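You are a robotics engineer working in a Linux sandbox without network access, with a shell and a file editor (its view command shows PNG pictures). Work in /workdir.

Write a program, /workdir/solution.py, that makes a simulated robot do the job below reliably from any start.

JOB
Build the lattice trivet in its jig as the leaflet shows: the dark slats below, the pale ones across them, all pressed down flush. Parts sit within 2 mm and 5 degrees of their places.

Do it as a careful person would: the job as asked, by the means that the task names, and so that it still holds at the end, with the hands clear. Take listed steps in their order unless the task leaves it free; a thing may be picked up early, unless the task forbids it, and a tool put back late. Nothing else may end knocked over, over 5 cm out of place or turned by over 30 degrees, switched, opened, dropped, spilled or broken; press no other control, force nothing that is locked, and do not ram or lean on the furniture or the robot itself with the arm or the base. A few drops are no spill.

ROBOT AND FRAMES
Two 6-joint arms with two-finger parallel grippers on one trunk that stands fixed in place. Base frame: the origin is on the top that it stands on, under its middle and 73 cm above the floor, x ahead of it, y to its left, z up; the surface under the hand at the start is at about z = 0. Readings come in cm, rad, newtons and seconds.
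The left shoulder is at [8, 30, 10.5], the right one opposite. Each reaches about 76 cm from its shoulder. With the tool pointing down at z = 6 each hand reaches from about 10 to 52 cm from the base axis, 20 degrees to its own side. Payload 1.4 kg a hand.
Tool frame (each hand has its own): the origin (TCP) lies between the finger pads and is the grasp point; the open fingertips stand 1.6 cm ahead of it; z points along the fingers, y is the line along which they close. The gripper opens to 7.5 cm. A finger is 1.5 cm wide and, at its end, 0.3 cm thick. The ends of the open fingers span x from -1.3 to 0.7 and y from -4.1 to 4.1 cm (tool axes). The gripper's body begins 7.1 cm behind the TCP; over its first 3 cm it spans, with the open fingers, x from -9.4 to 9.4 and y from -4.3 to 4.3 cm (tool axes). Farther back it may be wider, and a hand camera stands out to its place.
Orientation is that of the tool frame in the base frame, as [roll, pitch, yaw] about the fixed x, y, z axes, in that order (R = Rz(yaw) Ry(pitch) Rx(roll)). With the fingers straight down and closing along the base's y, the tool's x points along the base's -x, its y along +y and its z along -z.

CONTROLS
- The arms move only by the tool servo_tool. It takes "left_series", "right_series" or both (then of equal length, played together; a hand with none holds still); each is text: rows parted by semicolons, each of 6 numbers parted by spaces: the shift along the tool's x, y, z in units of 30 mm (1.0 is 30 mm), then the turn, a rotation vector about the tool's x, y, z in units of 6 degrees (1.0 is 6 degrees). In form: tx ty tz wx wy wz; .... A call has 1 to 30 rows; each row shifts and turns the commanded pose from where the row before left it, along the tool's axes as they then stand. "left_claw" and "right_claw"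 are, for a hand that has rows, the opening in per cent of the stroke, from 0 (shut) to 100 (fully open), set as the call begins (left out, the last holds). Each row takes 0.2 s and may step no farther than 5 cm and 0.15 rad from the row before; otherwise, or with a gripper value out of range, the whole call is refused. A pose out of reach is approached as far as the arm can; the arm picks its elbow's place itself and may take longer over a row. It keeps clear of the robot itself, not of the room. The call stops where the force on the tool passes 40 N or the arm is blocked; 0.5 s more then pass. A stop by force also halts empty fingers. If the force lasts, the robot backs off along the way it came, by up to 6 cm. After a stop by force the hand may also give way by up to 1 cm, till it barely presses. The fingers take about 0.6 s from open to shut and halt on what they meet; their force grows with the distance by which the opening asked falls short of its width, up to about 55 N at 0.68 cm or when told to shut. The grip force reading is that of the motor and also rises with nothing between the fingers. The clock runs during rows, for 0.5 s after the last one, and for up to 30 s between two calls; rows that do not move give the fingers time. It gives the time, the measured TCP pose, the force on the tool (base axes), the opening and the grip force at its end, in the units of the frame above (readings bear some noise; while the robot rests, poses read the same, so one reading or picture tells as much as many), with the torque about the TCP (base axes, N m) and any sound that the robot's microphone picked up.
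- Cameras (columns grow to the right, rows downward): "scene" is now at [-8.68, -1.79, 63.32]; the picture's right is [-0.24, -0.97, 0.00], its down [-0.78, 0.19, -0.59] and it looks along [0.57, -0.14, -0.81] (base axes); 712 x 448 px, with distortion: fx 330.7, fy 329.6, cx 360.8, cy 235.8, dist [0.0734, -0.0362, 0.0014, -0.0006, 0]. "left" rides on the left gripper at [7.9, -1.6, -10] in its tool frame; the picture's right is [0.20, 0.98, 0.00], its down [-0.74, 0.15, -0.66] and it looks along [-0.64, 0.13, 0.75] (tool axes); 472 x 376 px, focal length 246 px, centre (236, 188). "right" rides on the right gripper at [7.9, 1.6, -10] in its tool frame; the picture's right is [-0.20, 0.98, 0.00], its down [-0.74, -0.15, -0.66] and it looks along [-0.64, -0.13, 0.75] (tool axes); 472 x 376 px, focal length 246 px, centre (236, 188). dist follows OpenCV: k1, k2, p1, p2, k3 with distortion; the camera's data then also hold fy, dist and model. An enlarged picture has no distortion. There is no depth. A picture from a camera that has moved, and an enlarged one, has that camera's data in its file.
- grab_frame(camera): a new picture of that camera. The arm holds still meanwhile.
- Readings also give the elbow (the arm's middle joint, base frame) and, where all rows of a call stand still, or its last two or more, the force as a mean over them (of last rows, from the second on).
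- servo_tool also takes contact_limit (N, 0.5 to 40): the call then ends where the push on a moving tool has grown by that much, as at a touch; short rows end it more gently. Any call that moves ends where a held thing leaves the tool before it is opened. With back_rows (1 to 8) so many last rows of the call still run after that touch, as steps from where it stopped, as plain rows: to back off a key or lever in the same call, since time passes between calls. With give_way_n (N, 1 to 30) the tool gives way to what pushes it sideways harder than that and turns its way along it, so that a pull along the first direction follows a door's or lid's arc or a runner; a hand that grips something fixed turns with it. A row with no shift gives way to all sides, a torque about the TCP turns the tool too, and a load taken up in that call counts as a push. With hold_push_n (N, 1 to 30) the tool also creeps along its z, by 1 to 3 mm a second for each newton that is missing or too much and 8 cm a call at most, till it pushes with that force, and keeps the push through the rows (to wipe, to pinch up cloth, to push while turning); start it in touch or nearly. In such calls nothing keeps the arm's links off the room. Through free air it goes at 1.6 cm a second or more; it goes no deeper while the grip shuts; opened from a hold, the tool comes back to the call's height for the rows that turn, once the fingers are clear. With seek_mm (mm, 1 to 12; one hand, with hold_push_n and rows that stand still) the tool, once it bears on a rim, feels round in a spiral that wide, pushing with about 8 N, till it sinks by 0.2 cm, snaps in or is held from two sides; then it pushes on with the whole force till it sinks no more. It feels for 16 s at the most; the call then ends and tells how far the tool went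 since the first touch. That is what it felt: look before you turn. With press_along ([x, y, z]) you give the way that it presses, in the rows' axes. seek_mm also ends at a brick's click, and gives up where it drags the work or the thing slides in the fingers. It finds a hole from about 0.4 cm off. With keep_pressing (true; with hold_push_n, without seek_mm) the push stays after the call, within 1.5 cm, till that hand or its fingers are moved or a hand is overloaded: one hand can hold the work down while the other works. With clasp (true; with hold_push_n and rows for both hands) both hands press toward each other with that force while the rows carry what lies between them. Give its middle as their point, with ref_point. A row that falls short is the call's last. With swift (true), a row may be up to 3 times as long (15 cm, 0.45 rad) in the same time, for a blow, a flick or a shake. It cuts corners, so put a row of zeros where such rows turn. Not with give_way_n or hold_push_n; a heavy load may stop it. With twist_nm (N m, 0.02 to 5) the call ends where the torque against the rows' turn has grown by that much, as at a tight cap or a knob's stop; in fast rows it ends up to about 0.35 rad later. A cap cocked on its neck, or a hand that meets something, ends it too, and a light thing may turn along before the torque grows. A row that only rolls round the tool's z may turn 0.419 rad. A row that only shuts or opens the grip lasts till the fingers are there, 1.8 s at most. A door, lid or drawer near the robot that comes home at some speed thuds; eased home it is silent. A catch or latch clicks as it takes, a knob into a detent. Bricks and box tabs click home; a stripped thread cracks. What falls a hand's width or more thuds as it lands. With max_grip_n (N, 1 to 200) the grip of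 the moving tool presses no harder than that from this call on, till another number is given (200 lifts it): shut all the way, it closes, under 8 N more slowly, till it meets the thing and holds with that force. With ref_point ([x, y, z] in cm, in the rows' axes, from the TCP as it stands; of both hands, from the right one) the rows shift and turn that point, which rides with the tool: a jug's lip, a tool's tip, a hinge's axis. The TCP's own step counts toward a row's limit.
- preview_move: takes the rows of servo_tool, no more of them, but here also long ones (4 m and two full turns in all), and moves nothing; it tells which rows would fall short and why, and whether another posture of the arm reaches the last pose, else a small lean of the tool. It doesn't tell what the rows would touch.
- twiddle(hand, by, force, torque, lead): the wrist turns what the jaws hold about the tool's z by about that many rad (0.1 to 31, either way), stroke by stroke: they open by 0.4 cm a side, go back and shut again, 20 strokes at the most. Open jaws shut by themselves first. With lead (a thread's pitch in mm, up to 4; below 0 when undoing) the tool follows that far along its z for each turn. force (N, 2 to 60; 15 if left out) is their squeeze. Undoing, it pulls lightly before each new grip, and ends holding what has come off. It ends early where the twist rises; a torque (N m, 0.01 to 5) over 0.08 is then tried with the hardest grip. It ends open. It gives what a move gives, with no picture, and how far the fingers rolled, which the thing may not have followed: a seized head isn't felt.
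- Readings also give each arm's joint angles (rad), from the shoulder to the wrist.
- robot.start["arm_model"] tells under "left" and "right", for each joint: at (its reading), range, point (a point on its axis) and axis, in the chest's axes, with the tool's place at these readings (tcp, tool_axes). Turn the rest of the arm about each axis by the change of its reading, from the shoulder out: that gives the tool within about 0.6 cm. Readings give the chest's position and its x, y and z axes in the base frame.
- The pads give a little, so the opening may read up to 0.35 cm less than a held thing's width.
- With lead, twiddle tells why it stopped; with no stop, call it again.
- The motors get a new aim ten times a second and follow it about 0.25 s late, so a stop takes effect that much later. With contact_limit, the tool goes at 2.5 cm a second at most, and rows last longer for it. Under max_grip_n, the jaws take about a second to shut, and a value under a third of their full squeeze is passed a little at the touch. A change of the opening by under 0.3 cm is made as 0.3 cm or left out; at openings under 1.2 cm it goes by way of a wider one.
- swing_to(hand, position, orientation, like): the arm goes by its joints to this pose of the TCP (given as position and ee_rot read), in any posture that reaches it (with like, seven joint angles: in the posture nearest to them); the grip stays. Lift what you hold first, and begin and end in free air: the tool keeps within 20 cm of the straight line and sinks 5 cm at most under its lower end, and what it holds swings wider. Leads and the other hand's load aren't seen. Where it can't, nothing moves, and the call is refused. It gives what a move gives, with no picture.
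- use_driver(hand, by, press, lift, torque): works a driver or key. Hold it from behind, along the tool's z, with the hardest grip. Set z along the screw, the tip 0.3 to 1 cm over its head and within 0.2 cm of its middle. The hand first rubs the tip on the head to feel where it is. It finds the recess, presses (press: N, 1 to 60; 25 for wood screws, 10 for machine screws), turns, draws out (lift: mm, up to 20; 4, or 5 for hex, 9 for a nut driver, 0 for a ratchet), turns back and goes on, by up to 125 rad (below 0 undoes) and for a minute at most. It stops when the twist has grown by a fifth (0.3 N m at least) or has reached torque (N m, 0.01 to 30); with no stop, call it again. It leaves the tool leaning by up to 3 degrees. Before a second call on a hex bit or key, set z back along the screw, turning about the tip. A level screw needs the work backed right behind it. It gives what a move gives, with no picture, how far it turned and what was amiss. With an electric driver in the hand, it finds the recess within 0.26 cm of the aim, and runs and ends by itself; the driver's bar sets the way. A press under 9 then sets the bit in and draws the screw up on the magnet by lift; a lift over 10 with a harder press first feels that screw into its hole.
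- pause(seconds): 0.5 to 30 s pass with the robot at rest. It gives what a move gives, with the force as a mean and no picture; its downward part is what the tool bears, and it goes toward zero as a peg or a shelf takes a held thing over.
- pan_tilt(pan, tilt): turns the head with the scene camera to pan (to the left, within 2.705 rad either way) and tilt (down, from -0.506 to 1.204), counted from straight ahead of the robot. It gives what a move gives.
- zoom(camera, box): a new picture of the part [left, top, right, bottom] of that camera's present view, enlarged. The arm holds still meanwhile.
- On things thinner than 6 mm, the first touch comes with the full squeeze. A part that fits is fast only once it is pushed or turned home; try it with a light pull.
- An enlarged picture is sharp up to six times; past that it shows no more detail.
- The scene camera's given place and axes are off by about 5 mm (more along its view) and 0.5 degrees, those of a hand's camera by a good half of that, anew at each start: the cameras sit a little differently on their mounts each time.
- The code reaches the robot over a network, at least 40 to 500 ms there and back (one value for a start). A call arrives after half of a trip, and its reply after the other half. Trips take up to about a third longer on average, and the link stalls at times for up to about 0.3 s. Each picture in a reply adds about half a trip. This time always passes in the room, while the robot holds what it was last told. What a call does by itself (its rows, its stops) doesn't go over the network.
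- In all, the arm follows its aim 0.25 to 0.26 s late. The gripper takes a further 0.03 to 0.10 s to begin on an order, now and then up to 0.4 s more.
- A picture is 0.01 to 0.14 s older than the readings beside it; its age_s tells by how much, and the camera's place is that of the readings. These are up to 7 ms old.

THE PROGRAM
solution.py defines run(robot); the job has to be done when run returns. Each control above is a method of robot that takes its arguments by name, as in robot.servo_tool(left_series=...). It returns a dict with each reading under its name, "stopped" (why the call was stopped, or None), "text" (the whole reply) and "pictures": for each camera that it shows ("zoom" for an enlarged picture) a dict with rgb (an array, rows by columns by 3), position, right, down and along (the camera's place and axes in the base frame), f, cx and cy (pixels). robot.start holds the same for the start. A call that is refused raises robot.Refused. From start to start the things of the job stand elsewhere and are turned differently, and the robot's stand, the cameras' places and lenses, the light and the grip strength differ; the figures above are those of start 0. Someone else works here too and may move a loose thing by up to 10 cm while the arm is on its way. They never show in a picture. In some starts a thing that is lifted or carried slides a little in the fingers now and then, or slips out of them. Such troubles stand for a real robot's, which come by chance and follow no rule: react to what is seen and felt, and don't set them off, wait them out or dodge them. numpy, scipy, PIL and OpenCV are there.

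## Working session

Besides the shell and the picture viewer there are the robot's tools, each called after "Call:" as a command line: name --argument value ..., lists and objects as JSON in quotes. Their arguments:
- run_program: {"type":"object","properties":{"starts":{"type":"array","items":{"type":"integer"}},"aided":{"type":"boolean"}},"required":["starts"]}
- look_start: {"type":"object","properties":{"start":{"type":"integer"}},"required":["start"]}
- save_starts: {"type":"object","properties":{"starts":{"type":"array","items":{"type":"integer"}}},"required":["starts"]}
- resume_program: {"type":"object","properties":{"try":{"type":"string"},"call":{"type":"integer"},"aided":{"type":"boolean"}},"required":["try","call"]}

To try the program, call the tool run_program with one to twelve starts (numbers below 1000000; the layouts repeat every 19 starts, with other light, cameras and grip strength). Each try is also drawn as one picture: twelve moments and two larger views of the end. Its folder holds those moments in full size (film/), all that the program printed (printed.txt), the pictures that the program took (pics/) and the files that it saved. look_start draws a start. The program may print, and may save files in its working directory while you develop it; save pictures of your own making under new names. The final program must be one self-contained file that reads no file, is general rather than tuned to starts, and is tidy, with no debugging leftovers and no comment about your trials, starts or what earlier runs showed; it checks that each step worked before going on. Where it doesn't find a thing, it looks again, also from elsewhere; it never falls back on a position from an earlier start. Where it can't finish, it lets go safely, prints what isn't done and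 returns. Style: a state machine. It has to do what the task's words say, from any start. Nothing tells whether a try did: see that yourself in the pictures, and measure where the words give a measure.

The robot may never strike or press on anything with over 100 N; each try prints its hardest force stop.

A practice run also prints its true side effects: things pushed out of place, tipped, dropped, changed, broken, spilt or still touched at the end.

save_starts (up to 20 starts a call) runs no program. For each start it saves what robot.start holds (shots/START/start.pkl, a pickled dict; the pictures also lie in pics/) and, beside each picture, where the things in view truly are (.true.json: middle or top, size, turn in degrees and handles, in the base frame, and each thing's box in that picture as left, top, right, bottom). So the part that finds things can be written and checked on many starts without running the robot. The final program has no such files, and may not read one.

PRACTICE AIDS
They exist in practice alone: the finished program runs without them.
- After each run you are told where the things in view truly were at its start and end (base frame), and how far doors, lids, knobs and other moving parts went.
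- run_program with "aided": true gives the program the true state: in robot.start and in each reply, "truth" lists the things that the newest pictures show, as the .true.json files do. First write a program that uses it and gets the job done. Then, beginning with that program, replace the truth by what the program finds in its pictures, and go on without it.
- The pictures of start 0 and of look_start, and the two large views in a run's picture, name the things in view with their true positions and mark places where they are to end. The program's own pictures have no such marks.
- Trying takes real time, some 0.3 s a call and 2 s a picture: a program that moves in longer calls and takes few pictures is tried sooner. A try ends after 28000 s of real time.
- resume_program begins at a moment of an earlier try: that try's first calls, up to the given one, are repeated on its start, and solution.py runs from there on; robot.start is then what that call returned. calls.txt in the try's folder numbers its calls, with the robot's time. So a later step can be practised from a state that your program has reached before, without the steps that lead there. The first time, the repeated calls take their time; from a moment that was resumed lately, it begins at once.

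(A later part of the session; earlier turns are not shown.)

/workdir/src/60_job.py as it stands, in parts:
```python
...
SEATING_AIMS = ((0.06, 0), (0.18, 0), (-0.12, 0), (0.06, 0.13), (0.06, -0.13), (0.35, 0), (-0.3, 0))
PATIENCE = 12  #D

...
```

View /workdir/tmp/a.png

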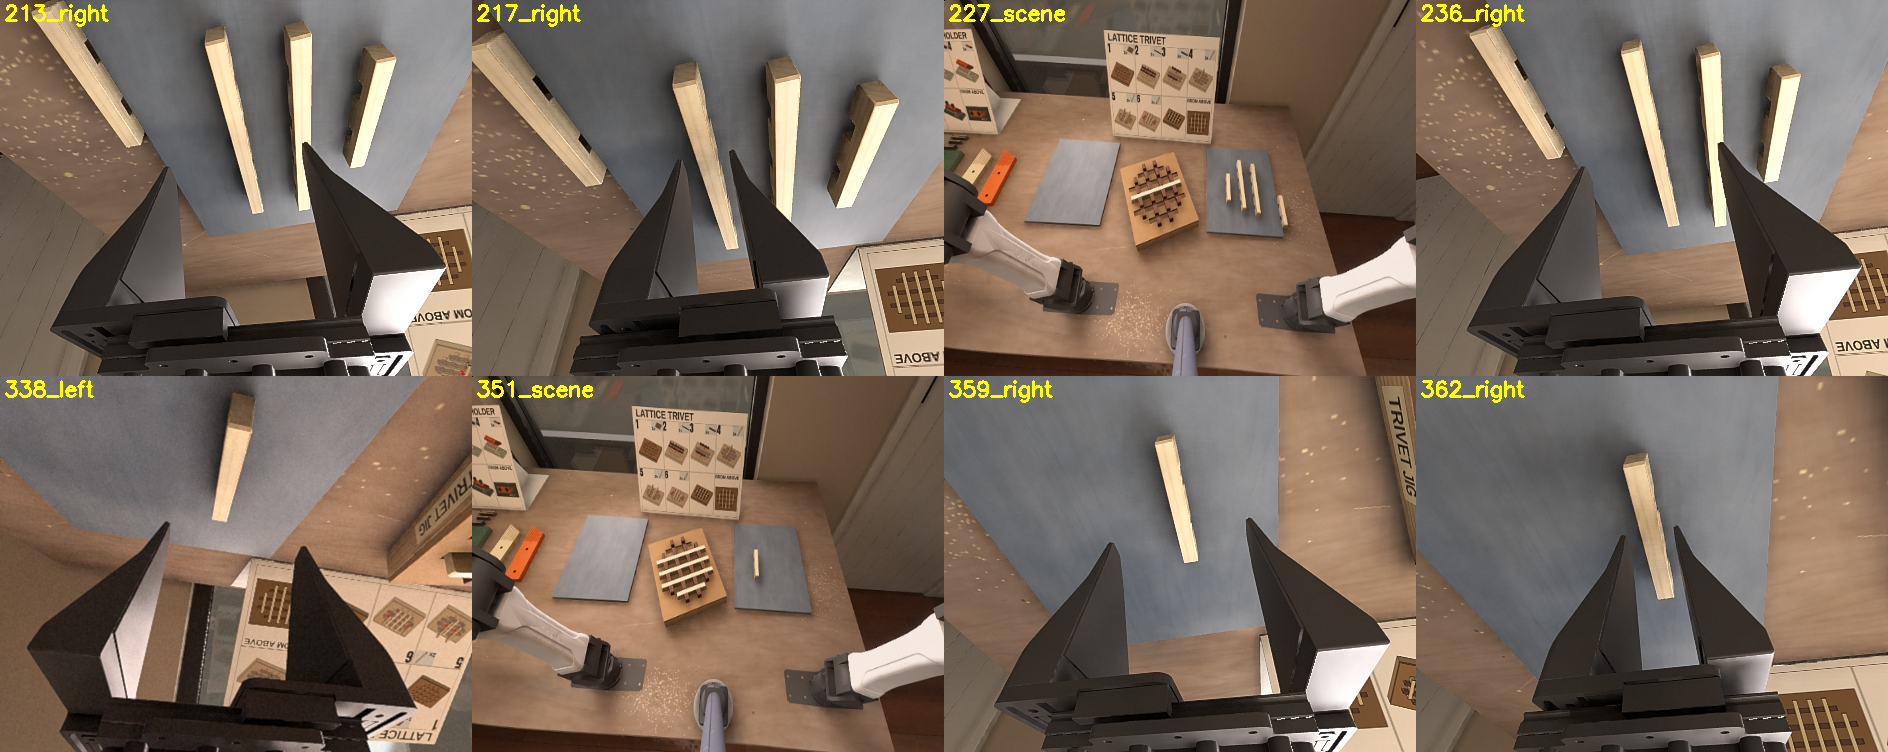

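View /workdir/tmp/b.png

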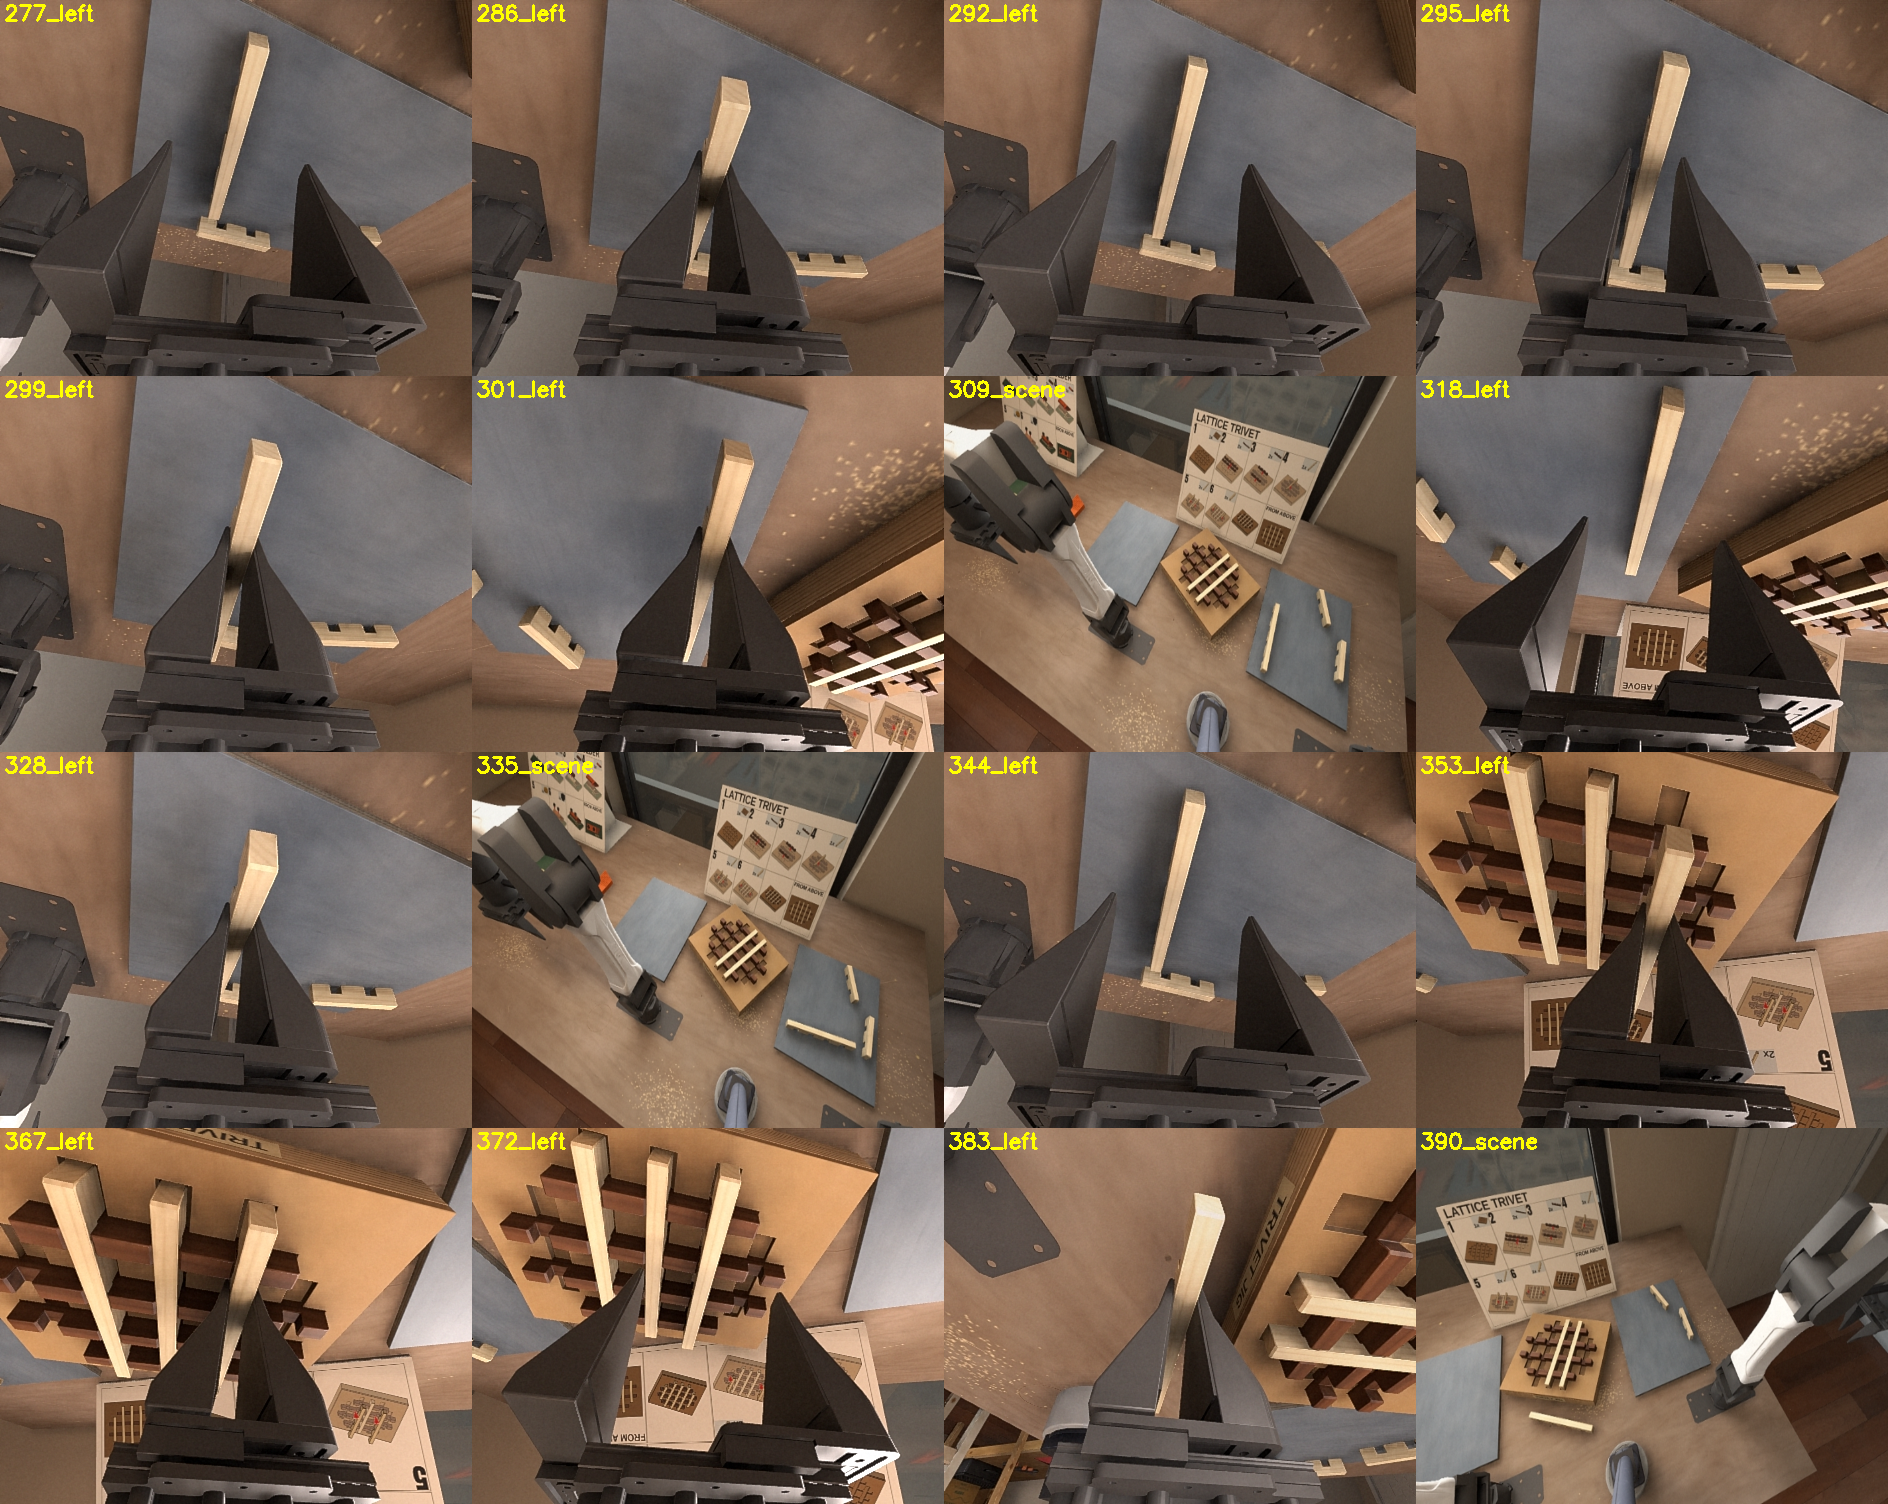

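```bash
cd /workdir; sed -i 's/^PATIENCE = 12  #D/PATIENCE = 20  #D/' src/60_job.py; ./build.sh; sed -n 1,125p src/50_plan.py
```

```text
1822 solution.py
# ------------------------------------------------------------------ planning

Pick = namedtuple('Pick', 'cost arm slat grip opening')
Push = namedtuple('Push', 'arm slat touch shift')
Handover = namedtuple('Handover', 'place grip')
LEANS = np.array([-20, -12, -5, 3, 10, 17, 24, 31]) * DEG
LEAST_IN_VIEW = 2.5
RELEASE, RECEIVE, STAND_OFF, RUN_UP = 2.8, 3.6, 5.5, 1.0


def quarter_turns(up):
    """By how many quarter turns a slat is rolled from the way it sits in the trivet, given 'up' in its axes."""
    return int(np.round(np.arctan2(up[1], up[2]) / (np.pi / 2))) % 4


def attitude(T):
    return quarter_turns(T[2, :3])


def width(quarter):
    return HIGH if quarter % 2 else THICK


def grip_pose(quarter, along, way, lean, depth):
    """The tool's pose in the slat's frame, for a grip from above on a slat in this attitude."""
    off_centre = depth * (np.tan(39 * DEG - lean) - np.tan(lean)) / 2
    tip = [along - way * off_centre, 0, width(quarter + 1) / 2 - depth + 0.55 * abs(np.sin(lean))]
    at_tip = pose(tip, rot('z', np.pi * (way < 0)) @ rot('y', -lean)) @ DOWN
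    return turn('x', -quarter * np.pi / 2) @ at_tip @ pose(-EZ * TIP)


def length_in_view(kind, grip):
    """How far the slat stands out of the fingers on the side of the hand camera."""
    return kind.length / 2 - np.sign(grip[0, 0]) * (grip[0, 3] + grip[0, 2] * TIP)


def grips(kind, quarter, depths=None):
    """Grips on the teeth of a slat, the best first, with their costs; the hand camera should see the slat's end."""
    depths = depths or ((0.9, 0.7) if quarter % 2 else (1.2, 1.0, 0.8))
    found = []
    for along, way, lean, depth in itertools.product(kind.boxes[1:, :, 0].mean(1), (1, -1), LEANS, depths):
        grip = grip_pose(quarter, along, way, lean, depth)
        in_view = length_in_view(kind, grip)
        cost = 0.12 * abs(along) + 1.5 * abs(lean) + 4 * max(lean - 0.2, 0) + 2 * (depths[0] - depth)
        found.append((cost + 4 * (in_view < LEAST_IN_VIEW) + 1.5 * (kind.look == 'pale' and in_view > 6.5), grip))
    return sorted(found, key=lambda f: f[0])


def stance_cost(arm, T, things, gap, least=0.15):
    """How awkward it is for the arm to come straight down to this pose; infinite if it cannot."""
    q = arm.joints_for(T)
    margin = arm.margin(q)
    if margin < 0.2 * least or arm.margin(arm.joints_for(pose(EZ * 3) @ T)) < 0.2 * least:
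        return np.inf
    clear = arm.clearance(q, things, gap)
    if clear < least:
        return np.inf
    reach = np.hypot(T[0, 3] - 6, T[1, 3] - 30 * arm.side)
    return 10 * max(0.15 - margin, 0) + 4 * max(0.5 - clear, 0) + 0.6 * abs(q[4] - np.pi / 2) + 0.03 * reach


def pick_ups(arm, slat, things):
    """The ways in which the arm can take hold of the slat where it lies."""
    quarter = attitude(slat.pose)
    for cost, grip in grips(slat.shape, quarter):
        for play in (1.5, 0.8):
            stance = stance_cost(arm, slat.pose @ grip, things, width(quarter) + play)
            if stance < np.inf:
                yield Pick(cost + stance + 1.5 - play, arm, slat, grip, width(quarter) + play)
                break


def best_seat(arm, grip, slots, jig, things, least=0.15):
    """The cost, slot and pose in the jig's frame with which the arm sets a slat best that it holds by this grip."""
    seats = [(stance_cost(arm, jig @ place @ grip, things, RELEASE, least), slot, place)
             for slot in slots if length_in_view(slot.kind, grip) > LEAST_IN_VIEW
             for place in (slot.pose, slot.pose @ HALF_TURN)]
    return min(seats, key=lambda seat: seat[0], default=(np.inf, None, None))


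def seating_grips(arm, slots, jig, things):
    """The grips with which the arm can set a slat into one of the slots, the best first."""
    costs = [(cost + best_seat(arm, grip, slots, jig, things)[0], grip)
             for cost, grip in grips(slots[0].kind, 0, (1.2,))]
    return sorted((c for c in costs if c[0] < np.inf), key=lambda c: c[0])


def cheapest(options, further_cost):
    """The option whose own cost (its first item) and further cost are least together, or None."""
    best, least = None, np.inf
    for option in sorted(options, key=lambda o: o[0]):
        if option[0] >= least:
            break
        total = option[0] + further_cost(option)
        if total < least:
            best, least = option, total
    return best


def free_places(kind, quarter, things):
    """Poses in which a slat can be put down on level ground with room around it."""
    x, y = np.meshgrid(np.arange(-10, 70, 0.5), np.arange(-60, 60, 0.5), indexing='ij')
    ground = ground_under(np.c_[x.ravel(), y.ravel(), 0 * x.ravel()], things + FIXTURES).reshape(x.shape)
    footprint = grid(EX, kind.length / 2 + 1.5, EY, 2.6, 0.65)
    for cx, cy, yaw in itertools.product(range(15, 46, 3), range(-33, 34, 3), np.arange(0, 360, 20) * DEG):
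        T = pose([cx, cy, 0], rot('z', yaw))
        i, j = ((apply(T, footprint)[:, :2] + [10, 60]) * 2).round().astype(int).T
        low, high = ground[i, j].min(), ground[i, j].max()
        if high - low < 0.1 and high < BOARD_TOP + 0.1:
            yield pose(EZ * (low + width(quarter + 1) / 2)) @ T @ turn('x', quarter * np.pi / 2)


def plan_lay(arm, things, next_grips=()):
    """Where the arm puts its slat down, so that one of the next grips (cost, arm, grip), if any, can take it up."""
    grip, quarter = inv(arm.load.pose), arm.quarter
    places = [(stance_cost(arm, T @ grip, things, width(quarter) + 1.5, 0.1), T)
              for T in free_places(arm.load.shape, quarter, things)]

    def taking_up(place):
        return min((cost + stance_cost(taker, place[1] @ way @ other, things, RELEASE, 0.35)
                    for cost, taker, other in next_grips for way in (pose(), HALF_TURN)), default=0)

    best = cheapest(places, taking_up)
```

Call:
run_program --starts '[110,113,64]' --aided true

```text
start 110: the program ran to its end; ended at 1011 s after 496 calls; force stops 0; side effects: none; picture: runs/026_start110/film.png
truly, at the start (base frame, cm): trivet jig middle [37.6, 10.8, 2.0], turned -5.0 degrees; long walnut slat middle [36.4, 50.8, 1.9], turned 146.0 degrees; long walnut slat middle [30.7, 26.4, 2.0], turned 9.0 degrees; short walnut slat middle [28.8, 36.6, 2.0], turned 176.0 degrees; short walnut slat middle [43.7, 34.0, 2.0], turned -8.0 degrees; long maple slat middle [39.0, -9.9, 1.8], turned -150.0 degrees; long maple slat middle [34.5, -23.5, 2.0], turned 1.0 degrees; long maple slat middle [33.7, -28.3, 2.0], turned 0.0 degrees; short maple slat middle [32.9, -18.7, 2.0], turned -1.0 degrees; short maple slat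 middle [38.1, -36.6, 1.9], turned 82.0 degrees; dark slat board middle [35.1, 37.5, 0.5], turned -88.0 degrees; pale slat board middle [34.5, -23.5, 0.5], turned -90.0 degrees; trivet leaflet middle [62.7, 8.1, 13.3], turned -90.0 degrees; orange featherboard middle [33.4, 66.0, 0.7], turned 1.0 degrees
truly, at the end (base frame, cm): trivet jig middle [37.6, 10.8, 2.0], turned -5.0 degrees; long walnut slat middle [37.4, 8.8, 4.5], turned 175.0 degrees; long walnut slat middle [37.7, 12.8, 4.5], turned -5.0 degrees; short walnut slat middle [38.1, 16.7, 4.5], turned 175.0 degrees; short walnut slat middle [37.0, 4.8, 4.5], turned 175.0 degrees; long maple slat middle [37.5, 10.8, 4.5], turned 85.0 degrees; long maple slat middle [41.5, 10.4, 4.5], turned 85.0 degrees; long maple slat middle [33.5, 11.1, 4.5], turned 85.0 degrees; short maple slat middle [29.6, 11.5, 4.5], turned 85.0 degrees; short maple slat middle [45.5, 10.0, 4.5], turned -95.0 degrees; orange featherboard middle [33.4, 66.0, 0.7], turned 1.0 degrees; new featherboard middle [33.4, 75.5, 0.7], turned -4.0 degrees; dark slat board middle [35.1, 37.5, 0.5], turned -88.0 degrees
Setback: the long pale slat does not sit flush.
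Setback: a short dark slat does not sit in its place.
Setback: the fingers did not close on the short dark slat as they should.
The trivet is built.

start 113: the program ran to its end; ended at 1048 s after 484 calls; force stops 0; side effects: none; picture: runs/026_start113/film.png
truly, at the start (base frame, cm): trivet jig middle [31.1, 12.2, 2.0], turned -116.0 degrees; long walnut slat middle [27.5, 45.5, 2.0], turned -2.0 degrees; long walnut slat middle [28.5, 33.8, 2.0], turned 0.0 degrees; short walnut slat middle [36.7, 39.2, 2.0], turned 165.0 degrees; short walnut slat middle [33.5, 54.7, 2.0], turned -171.0 degrees; long maple slat middle [30.3, -8.9, 2.0], turned 2.0 degrees; long maple slat middle [25.4, -13.3, 2.0], turned -172.0 degrees; long maple slat middle [22.2, -22.9, 2.0], turned 174.0 degrees; short maple slat middle [38.7, -22.7, 2.0], turned 18.0 degrees; short maple slat middle [27.1, -28.1, 2.0], turned -2.0 degrees; pale slat board middle [29.5, -18.5, 0.5], turned -90.0 degrees; dark slat board middle [29.5, 42.5, 0.5], turned -90.0 degrees; trivet leaflet middle [57.5, 12.0, 13.3], turned -90.0 degrees; orange featherboard middle [28.4, 71.0, 0.7], turned 1.0 degrees
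truly, at the end (base frame, cm): trivet jig middle [31.1, 12.2, 2.0], turned -116.0 degrees; long walnut slat middle [32.8, 11.3, 4.5], turned -116.0 degrees; long walnut slat middle [29.3, 13.1, 4.5], turned -116.0 degrees; short walnut slat middle [25.7, 14.8, 4.5], turned 64.0 degrees; short walnut slat middle [36.4, 9.5, 4.5], turned 64.0 degrees; long maple slat middle [31.0, 12.2, 4.5], turned 154.0 degrees; long maple slat middle [29.3, 8.6, 4.5], turned 154.0 degrees; long maple slat middle [32.8, 15.8, 4.5], turned -26.0 degrees; short maple slat middle [34.6, 19.3, 4.5], turned -26.0 degrees; short maple slat middle [27.5, 5.0, 4.5], turned -26.0 degrees; orange featherboard middle [28.4, 71.0, 0.7], turned 1.0 degrees; dark slat board middle [29.5, 42.5, 0.5], turned -90.0 degrees; new featherboard middle [28.4, 80.5, 0.7], turned -4.0 degrees
Setback: the long pale slat does not sit flush.
Setback: a short dark slat does not sit in its place.
Setback: the fingers did not close on the short dark slat as they should.
The trivet is built.

start 64: the program ran to its end; ended at 721 s after 395 calls; force stops 0; side effects: none; picture: runs/026_start64/film.png
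truly, at the start (base frame, cm): trivet jig middle [33.5, 11.6, 2.0], turned 23.0 degrees; long walnut slat middle [32.1, 54.0, 2.0], turned 57.0 degrees; long walnut slat middle [38.5, 33.8, 2.0], turned 0.0 degrees; short walnut slat middle [32.5, 38.5, 2.0], turned 1.0 degrees; short walnut slat middle [46.5, 53.2, 2.0], turned -14.0 degrees; long maple slat middle [36.6, -7.6, 2.0], turned 175.0 degrees; long maple slat middle [39.5, -18.5, 2.0], turned 1.0 degrees; long maple slat middle [38.7, -23.3, 2.0], turned 0.0 degrees; short maple slat middle [37.9, -13.7, 2.0], turned -1.0 degrees; short maple slat middle [31.6, -31.8, 1.1], turned 0.0 degrees; pale slat board middle [39.5, -18.5, 0.5], turned -90.0 degrees; dark slat board middle [39.5, 42.5, 0.5], turned -90.0 degrees; trivet leaflet middle [67.5, 12.7, 13.3], turned -92.0 degrees; orange featherboard middle [38.4, 71.0, 0.7], turned 1.0 degrees
truly, at the end (base frame, cm): trivet jig middle [33.5, 11.6, 2.0], turned 23.0 degrees; long walnut slat middle [34.2, 9.8, 4.5], turned 23.0 degrees; long walnut slat middle [32.6, 13.5, 4.5], turned 23.0 degrees; short walnut slat middle [31.1, 17.1, 4.5], turned 23.0 degrees; short walnut slat middle [35.8, 6.1, 4.5], turned 23.0 degrees; long maple slat middle [33.4, 11.6, 4.5], turned 113.0 degrees; long maple slat middle [37.1, 13.2, 4.5], turned 113.0 degrees; long maple slat middle [29.7, 10.1, 4.5], turned 113.0 degrees; short maple slat middle [40.8, 14.8, 4.5], turned 113.0 degrees; short maple slat middle [26.1, 8.5, 4.5], turned 113.0 degrees; orange featherboard middle [38.4, 71.0, 0.7], turned 1.0 degrees; new featherboard middle [38.4, 80.5, 0.7], turned -4.0 degrees; dark slat board middle [39.5, 42.5, 0.5], turned -90.0 degrees
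The trivet is built.
```

```bash
cd /workdir; cat tmp/s.sh; for r in 026_start110 026_start113 022_start64; do echo "=== $r"; n=$(grep -n "inspect 4 False" runs/$r/debug.txt | head -1 | cut -d: -f1); m=$(grep -n "verify 4" runs/$r/debug.txt | head -1 | cut -d: -f1); sed -n "${n},${m}p" runs/$r/debug.txt | grep -E "plan|ERR|settled|plunged|pressed|verify|held" | cut -c1-200; done; sed -n 185,325p src/40_arm.py
```

```text
#!/bin/bash
# s.sh run from to : compact seat log
awk -v a=${2:-0} -v b=${3:-99999} '$1>=a && $1<=b' /workdir/runs/$1/debug.txt | grep -E "${4:-ERR|settled|plunged|pressed|verify |plan |TROUBLE|REPLY}" | grep -v "> " | sed -E 's/ lead \[[^]]*\]//; s/ +/ /g; s/\[ /[/g' | cut -c1-150
=== 026_start110
147 plan left long pale slat att 0 cost 2.4 grip [-4.5   0.    1.57] [ 0.17  0.   -0.98] 2.7
155 gap 1.1 held [-4.15  0.1   2.49]
157 held q 0.57/34 [ 0.01  0.01  0.04 -0.07  0.01 -0.05]
160 held q 0.60/34 [-0.12  0.01  0.07 -0.09  0.02  0.01]
160    ERR [-0.05  0.06  4.37 -0.05  0.18  4.26] lead [ 0.03 -0.6   0.27 -0.12  0.08 -0.25] F [ 0.8 -1.4  0.4]
162 held q 0.61/34 [-0.02 -0.    0.05 -0.05  0.02  0.04]
162    ERR [-0.09  0.07  2.59 -0.09  0.14  2.55] lead [-0.04 -0.71  0.2   0.02 -0.08 -0.34] F [ 2.4 -0.3  0.3]
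168    settled [-0.04 -0.    1.38 -0.04  0.    1.42]
169    plunged [0.16 0.07 0.89 0.16 0.04 1.05] [0.5 0.2 2. ]
170    pressed [ 0.18 -0.07  0.58  0.18 -0.1   0.76] [0.5 0.3 2.1]
171    pressed [ 0.2  -0.19  0.06  0.2  -0.19  0.34] [-0.4  0.9  5.5]
172 held q 0.67/35 [-0.07  0.01  0.03 -0.02 -0.01  0.17]
172    ERR [ 0.04 -0.02  0.2   0.04  0.04  0.49] lead [0.13 2.04 0.76 1.89 0.09 0.15] F [-0.4  0.9  5.5]
175 > verify t 349 cpu 56
177 verify 4 q 0.79 [-0.42 -0.19  0.89 -0.42 -0.05  1.17]
=== 026_start113
196 plan left long pale slat att 0 cost 1.9 grip [-4.49  0.    1.53] [ 0.05  0.   -1.  ] 2.7
204 gap 1.11 held [-4.38  0.06  1.94]
206 held q 0.57/32 [-0.04  0.03  0.02 -0.07  0.02 -0.3 ]
208 held q 0.51/32 [-0.01  0.01  0.01  0.02  0.01 -0.01]
208    ERR [-0.13 -0.02  4.66 -0.13 -0.08  4.47] lead [-0.07 -0.09  0.25 -0.43 -0.03 -0.03] F [-0.4 -1.1 -0.4]
210 held q 0.51/32 [-0.    0.    0.01 -0.    0.01  0.04]
210    ERR [0.02 0.01 2.54 0.02 0.03 2.51] lead [-0.02 -0.15  0.11 -0.33  0.08 -0.05] F [ 0.4 -1.   0.5]
214    settled [-0.03 -0.01  1.47 -0.03  0.03  1.55]
215    plunged [ 0.22 -0.08  0.64  0.22 -0.06  0.89] [ 0.8 -0.5  2.1]
216    pressed [ 0.21 -0.07  0.61  0.21 -0.05  0.83] [ 0.9 -0.5  3.3]
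217    pressed [ 0.13 -0.05  0.5   0.13 -0.08  0.63] [-0.8  0.6  5.9]
218 held q 0.60/32 [-0.08 -0.    0.01  0.02  0.02  0.13]
218    ERR [0.08 0.05 0.43 0.08 0.06 0.5 ] lead [0.01 1.49 1.42 0.08 0.34 0.14] F [-0.8  0.6  5.9]
221 > verify t 444 cpu 58
223 verify 4 q 0.82 [ 0.35 -0.03  1.21  0.34  0.15  0.84]
=== 022_start64
158 plan left long pale slat att 0 cost 2.2 grip [ 4.5  -0.    1.57] [-0.17  0.   -0.98] 2.7
167 gap 1.12 held [-4.1   0.01  2.42]
169 held q 0.55/33 [-0.17 -0.02  0.08  0.06 -0.03 -0.45]
171 held q 0.59/34 [ 0.09 -0.    0.05  0.06 -0.01  0.12]
171    ERR [0.19 0.15 4.45 0.19 0.19 4.55] lead [-0.2   0.36 -0.44 -0.06 -0.02 -0.11] F [ 1.6 -0.8  0.6]
173 held q 0.60/34 [ 0.02 -0.    0.05  0.05 -0.01  0.14]
173    ERR [ 0.02 -0.1   2.86  0.02 -0.01  2.86] lead [-0.31  0.55 -0.19 -0.29 -0.38 -0.41] F [ 0.4 -1.7  1. ]
182    settled [ 0.08 -0.01  1.42  0.08 -0.01  1.42]
183    plunged [-0.05 -0.01  0.94 -0.05 -0.04  0.89] [ 1.  -0.1  2.1]
184    pressed [-0.16  0.07  0.88 -0.16  0.05  0.61] [0.4 0.8 2. ]
185    pressed [-0.17  0.21  0.45 -0.17  0.15  0.12] [-0.6  0.2  4.3]
186 held q 0.64/34 [ 0.02 -0.    0.03  0.02  0.    0.21]
186    ERR [-0.08 -0.08  0.57 -0.09  0.01  0.2 ] lead [-0.05  1.8   0.55  1.79 -0.15  0.04] F [-0.6  0.2  4.3]
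189 > verify t 342 cpu 44
191 verify 4 q 0.78 [ 0.32 -0.01  1.13  0.32  0.16  0.64]
        T = self.tool_at(q)
        elbow, pitch, wrist, _ = self.links(q)
        balls = np.vstack([np.linspace(elbow, pitch, 5), wrist, apply(T, [-4.4, 0, -13])])
        points = hand_points(gap)
        if load:
            points = np.vstack([points, apply(load.pose, slat_points(load.shape))])
        things = things + FIXTURES
        return min(distance_from(things, apply(T, points)), distance_from(things, balls, 4.5))

    def as_things(self, q, gap):
        """The arm in this posture as something that the other arm has to keep clear of."""
        elbow, pitch, wrist, _ = self.links(q)
        forearm = Shape('robot', [], [(point - 4, point + 4) for point in [*np.linspace(elbow, pitch, 5), wrist]])
        return [Thing(hand_shape(gap), self.tool_at(q)), Thing(forearm, pose())]

    def raised(self, q, height):
        """The posture that much higher; the tool leans outward and draws back where the arm needs it."""
        T = pose(EZ * height) @ self.tool_at(q)
        out = rot('z', -self.side * q[0])
        lean = back = 0
        for _ in range(60):
            R = out @ rot('y', -lean) @ out.T @ T[:3, :3]
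            higher = self.joints_for(pose(T[:3, 3] - back * out[:, 0], R))
            if higher[3] > LIMITS[1, 3] - 0.03:
                lean += 1.5 * DEG
            elif higher[2] < min(q[2], 0.6) - 0.05:
                back += 0.2
            else:
                break
        return higher

    def between(self, a, b, pace=1.0):
        """Postures along the straight way through joint space, about a row apart."""
        d = to_vector(inv(self.nominal(a)) @ self.nominal(b))
        count = max(np.linalg.norm(d[:3]) / 2.8, np.linalg.norm(d[3:]) / 0.1, abs(b - a).max() / 0.08) / pace
        return list(np.linspace(a, b, int(count) + 2)[1:])

    def is_free(self, path, things, gap, need):
        return all(self.margin(q) > -0.015 and self.clearance(q, things, gap, self.load) > need for q in path)

    def exits(self, q, things, gap):
        """Free ways from a posture into the open: upward, or back along the tool, and on to the folded arm."""
        need = min(self.clearance(q, things, gap, self.load) - 0.3, 1.0)
        heights = np.arange(1.5, 17, 1.5)
        ways = [[q]]
        for chain in ((self.raised(q, h) for h in heights),
                      (self.joints_for(self.tool_at(q) @ pose(-EZ * h)) for h in heights)):
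            chain = list(itertools.takewhile(lambda p: self.is_free([p], things, gap, need), chain))
            ways += [[q] + chain[:n] for n in sorted({2, 3, 5, 7, len(chain)}) if 0 < n <= len(chain)]
        for way in ways[::-1]:
            fold = self.between(way[-1], np.r_[q[0], PARKED[1:5], q[5]])
            if self.is_free(fold, things, gap, need):
                return ways + [way + fold]
        return ways

    def route(self, goal, things, gap):
        """A free way to the goal: straight if it can be, else out, across and in."""
        pairs = list(itertools.product(self.exits(self.aim, things, gap), self.exits(goal, things, gap)))
        pairs.sort(key=lambda pair: len(pair[0]) + len(pair[1]))
        for need in (2.4, 1.0, 0.4):
            for out, back in pairs:
                across = self.between(out[-1], back[-1])
                if self.is_free([out[-1]] + across[::-1], things, gap, need):
                    return out[1:] + across + back[-2::-1]
        raise Trouble('no free way for the %s arm' % self.name)

    # Moving.

    def take(self, reply):
        read = lambda key: reply['%s_%s' % (self.name, key)]
        self.joints = self.solve(pose(read('position'), Rotation.from_euler('xyz', read('ee_rot')).as_matrix()))
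        self.gap, self.angles = read('finger_gap'), list(read('joint angles'))
        self.force = np.array(read('wrist_force'))  #D

    def send(self, path, gap=None):
        """One call that runs through the postures, one a row. Returns why it was stopped, if it was."""
        poses = [self.nominal(q) for q in [self.aim] + path]
        rows = [to_vector(inv(a) @ b) / np.repeat([3, 6 * DEG], 3) for a, b in zip(poses, poses[1:])]
        options = {self.name + '_series': '; '.join(' '.join('%.5f' % v for v in row) for row in rows)}
        if gap is not None:
            options[self.name + '_claw'] = float(np.clip(gap / OPEN * 100, 0, 100))
        reply = self.robot.servo_tool(**options)
        self.take(reply)
        stopped = reply['stopped'] or next((key for key in reply if 'out of reach' in key), None)
        self.aim = path[-1]
        if stopped:
            self.reset_aim()
        return stopped

    def reset_aim(self):
        """After a stop the commanded pose is not known: this commands the pose in which the arm stands."""
        self.aim, T = self.joints, self.nominal(self.joints)
        with contextlib.suppress(self.robot.Refused):
            self.take(self.robot.swing_to(hand=self.name, position=T[:3, 3].tolist(), like=self.angles,
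                                          orientation=Rotation.from_matrix(T[:3, :3]).as_euler('xyz').tolist()))

    def follow(self, path, gap=None, rest=1):
        """Runs through the postures and rests for some rows. Raises Trouble if the arm was stopped on the way."""
        steps = [self.aim]
        for q in path:
            steps += self.between(steps[-1], np.clip(q, LIMITS[0] + 0.004, LIMITS[1] - 0.004), pace=1.15)
        steps = steps[1:] + steps[-1:] * rest
        for first in range(0, len(steps), 30):
            stopped = self.send(steps[first:first + 30], gap)
            if stopped:
                raise Trouble('the %s arm was stopped (%s)' % (self.name, stopped))

    def set_gap(self, gap):
        self.follow([], gap, rest=4)

    def travel(self, goal, things, gap=None):
        self.follow(self.route(goal, things, self.gap if gap is None else gap), gap, rest=2)

    def slide_to(self, T, gap=None, step=0.8):
        """Moves the tool along a straight line, keeping the lead that the command has over the readings."""
        lead = np.clip(self.aim - self.joints, -MOST_LEAD / 2, MOST_LEAD / 2)
        start = self.tool
        d = to_vector(inv(start) @ T)
        count = int(max(np.linalg.norm(d[:3]), np.linalg.norm(d[3:]) * 20) / step) + 1
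        path = [self.joints_for(start @ from_vector(d * k / count)) + lead for k in range(1, count + 1)]
        self.follow(path, gap, rest=2)

    def settle(self, T, points, tolerance, rounds=4):
        """Corrects for friction till these points of the tool stand over their places at T; tells if they do."""
        goal = self.joints_for(T)
        for left in range(rounds, -1, -1):
            miss = apply(self.tool, points) - apply(T, points)
            if np.linalg.norm(miss * [1, 1, 0.25], axis=1).max() < tolerance:
                return True
            if left:
                self.follow([goal + np.clip(self.aim - self.joints, -MOST_LEAD, MOST_LEAD)])
        return False

    def lead_for(self, q, force):
        """By how much the command has to lead the soft joints, for the fingertips to push with this force."""
        tips = np.array([apply(self.nominal(q + step), EZ * TIP) for step in np.eye(7, 6, -1) * 1e-3])
        return (tips[1:] - tips[0]) / 1e-3 @ force / STIFFNESS

    def press(self, force):
        """Presses straight down where the hand stands; a command that merely lies deeper would also push sideways."""
        self.follow([self.joints + self.lead_for(self.joints, -EZ * force)], rest=2)
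```

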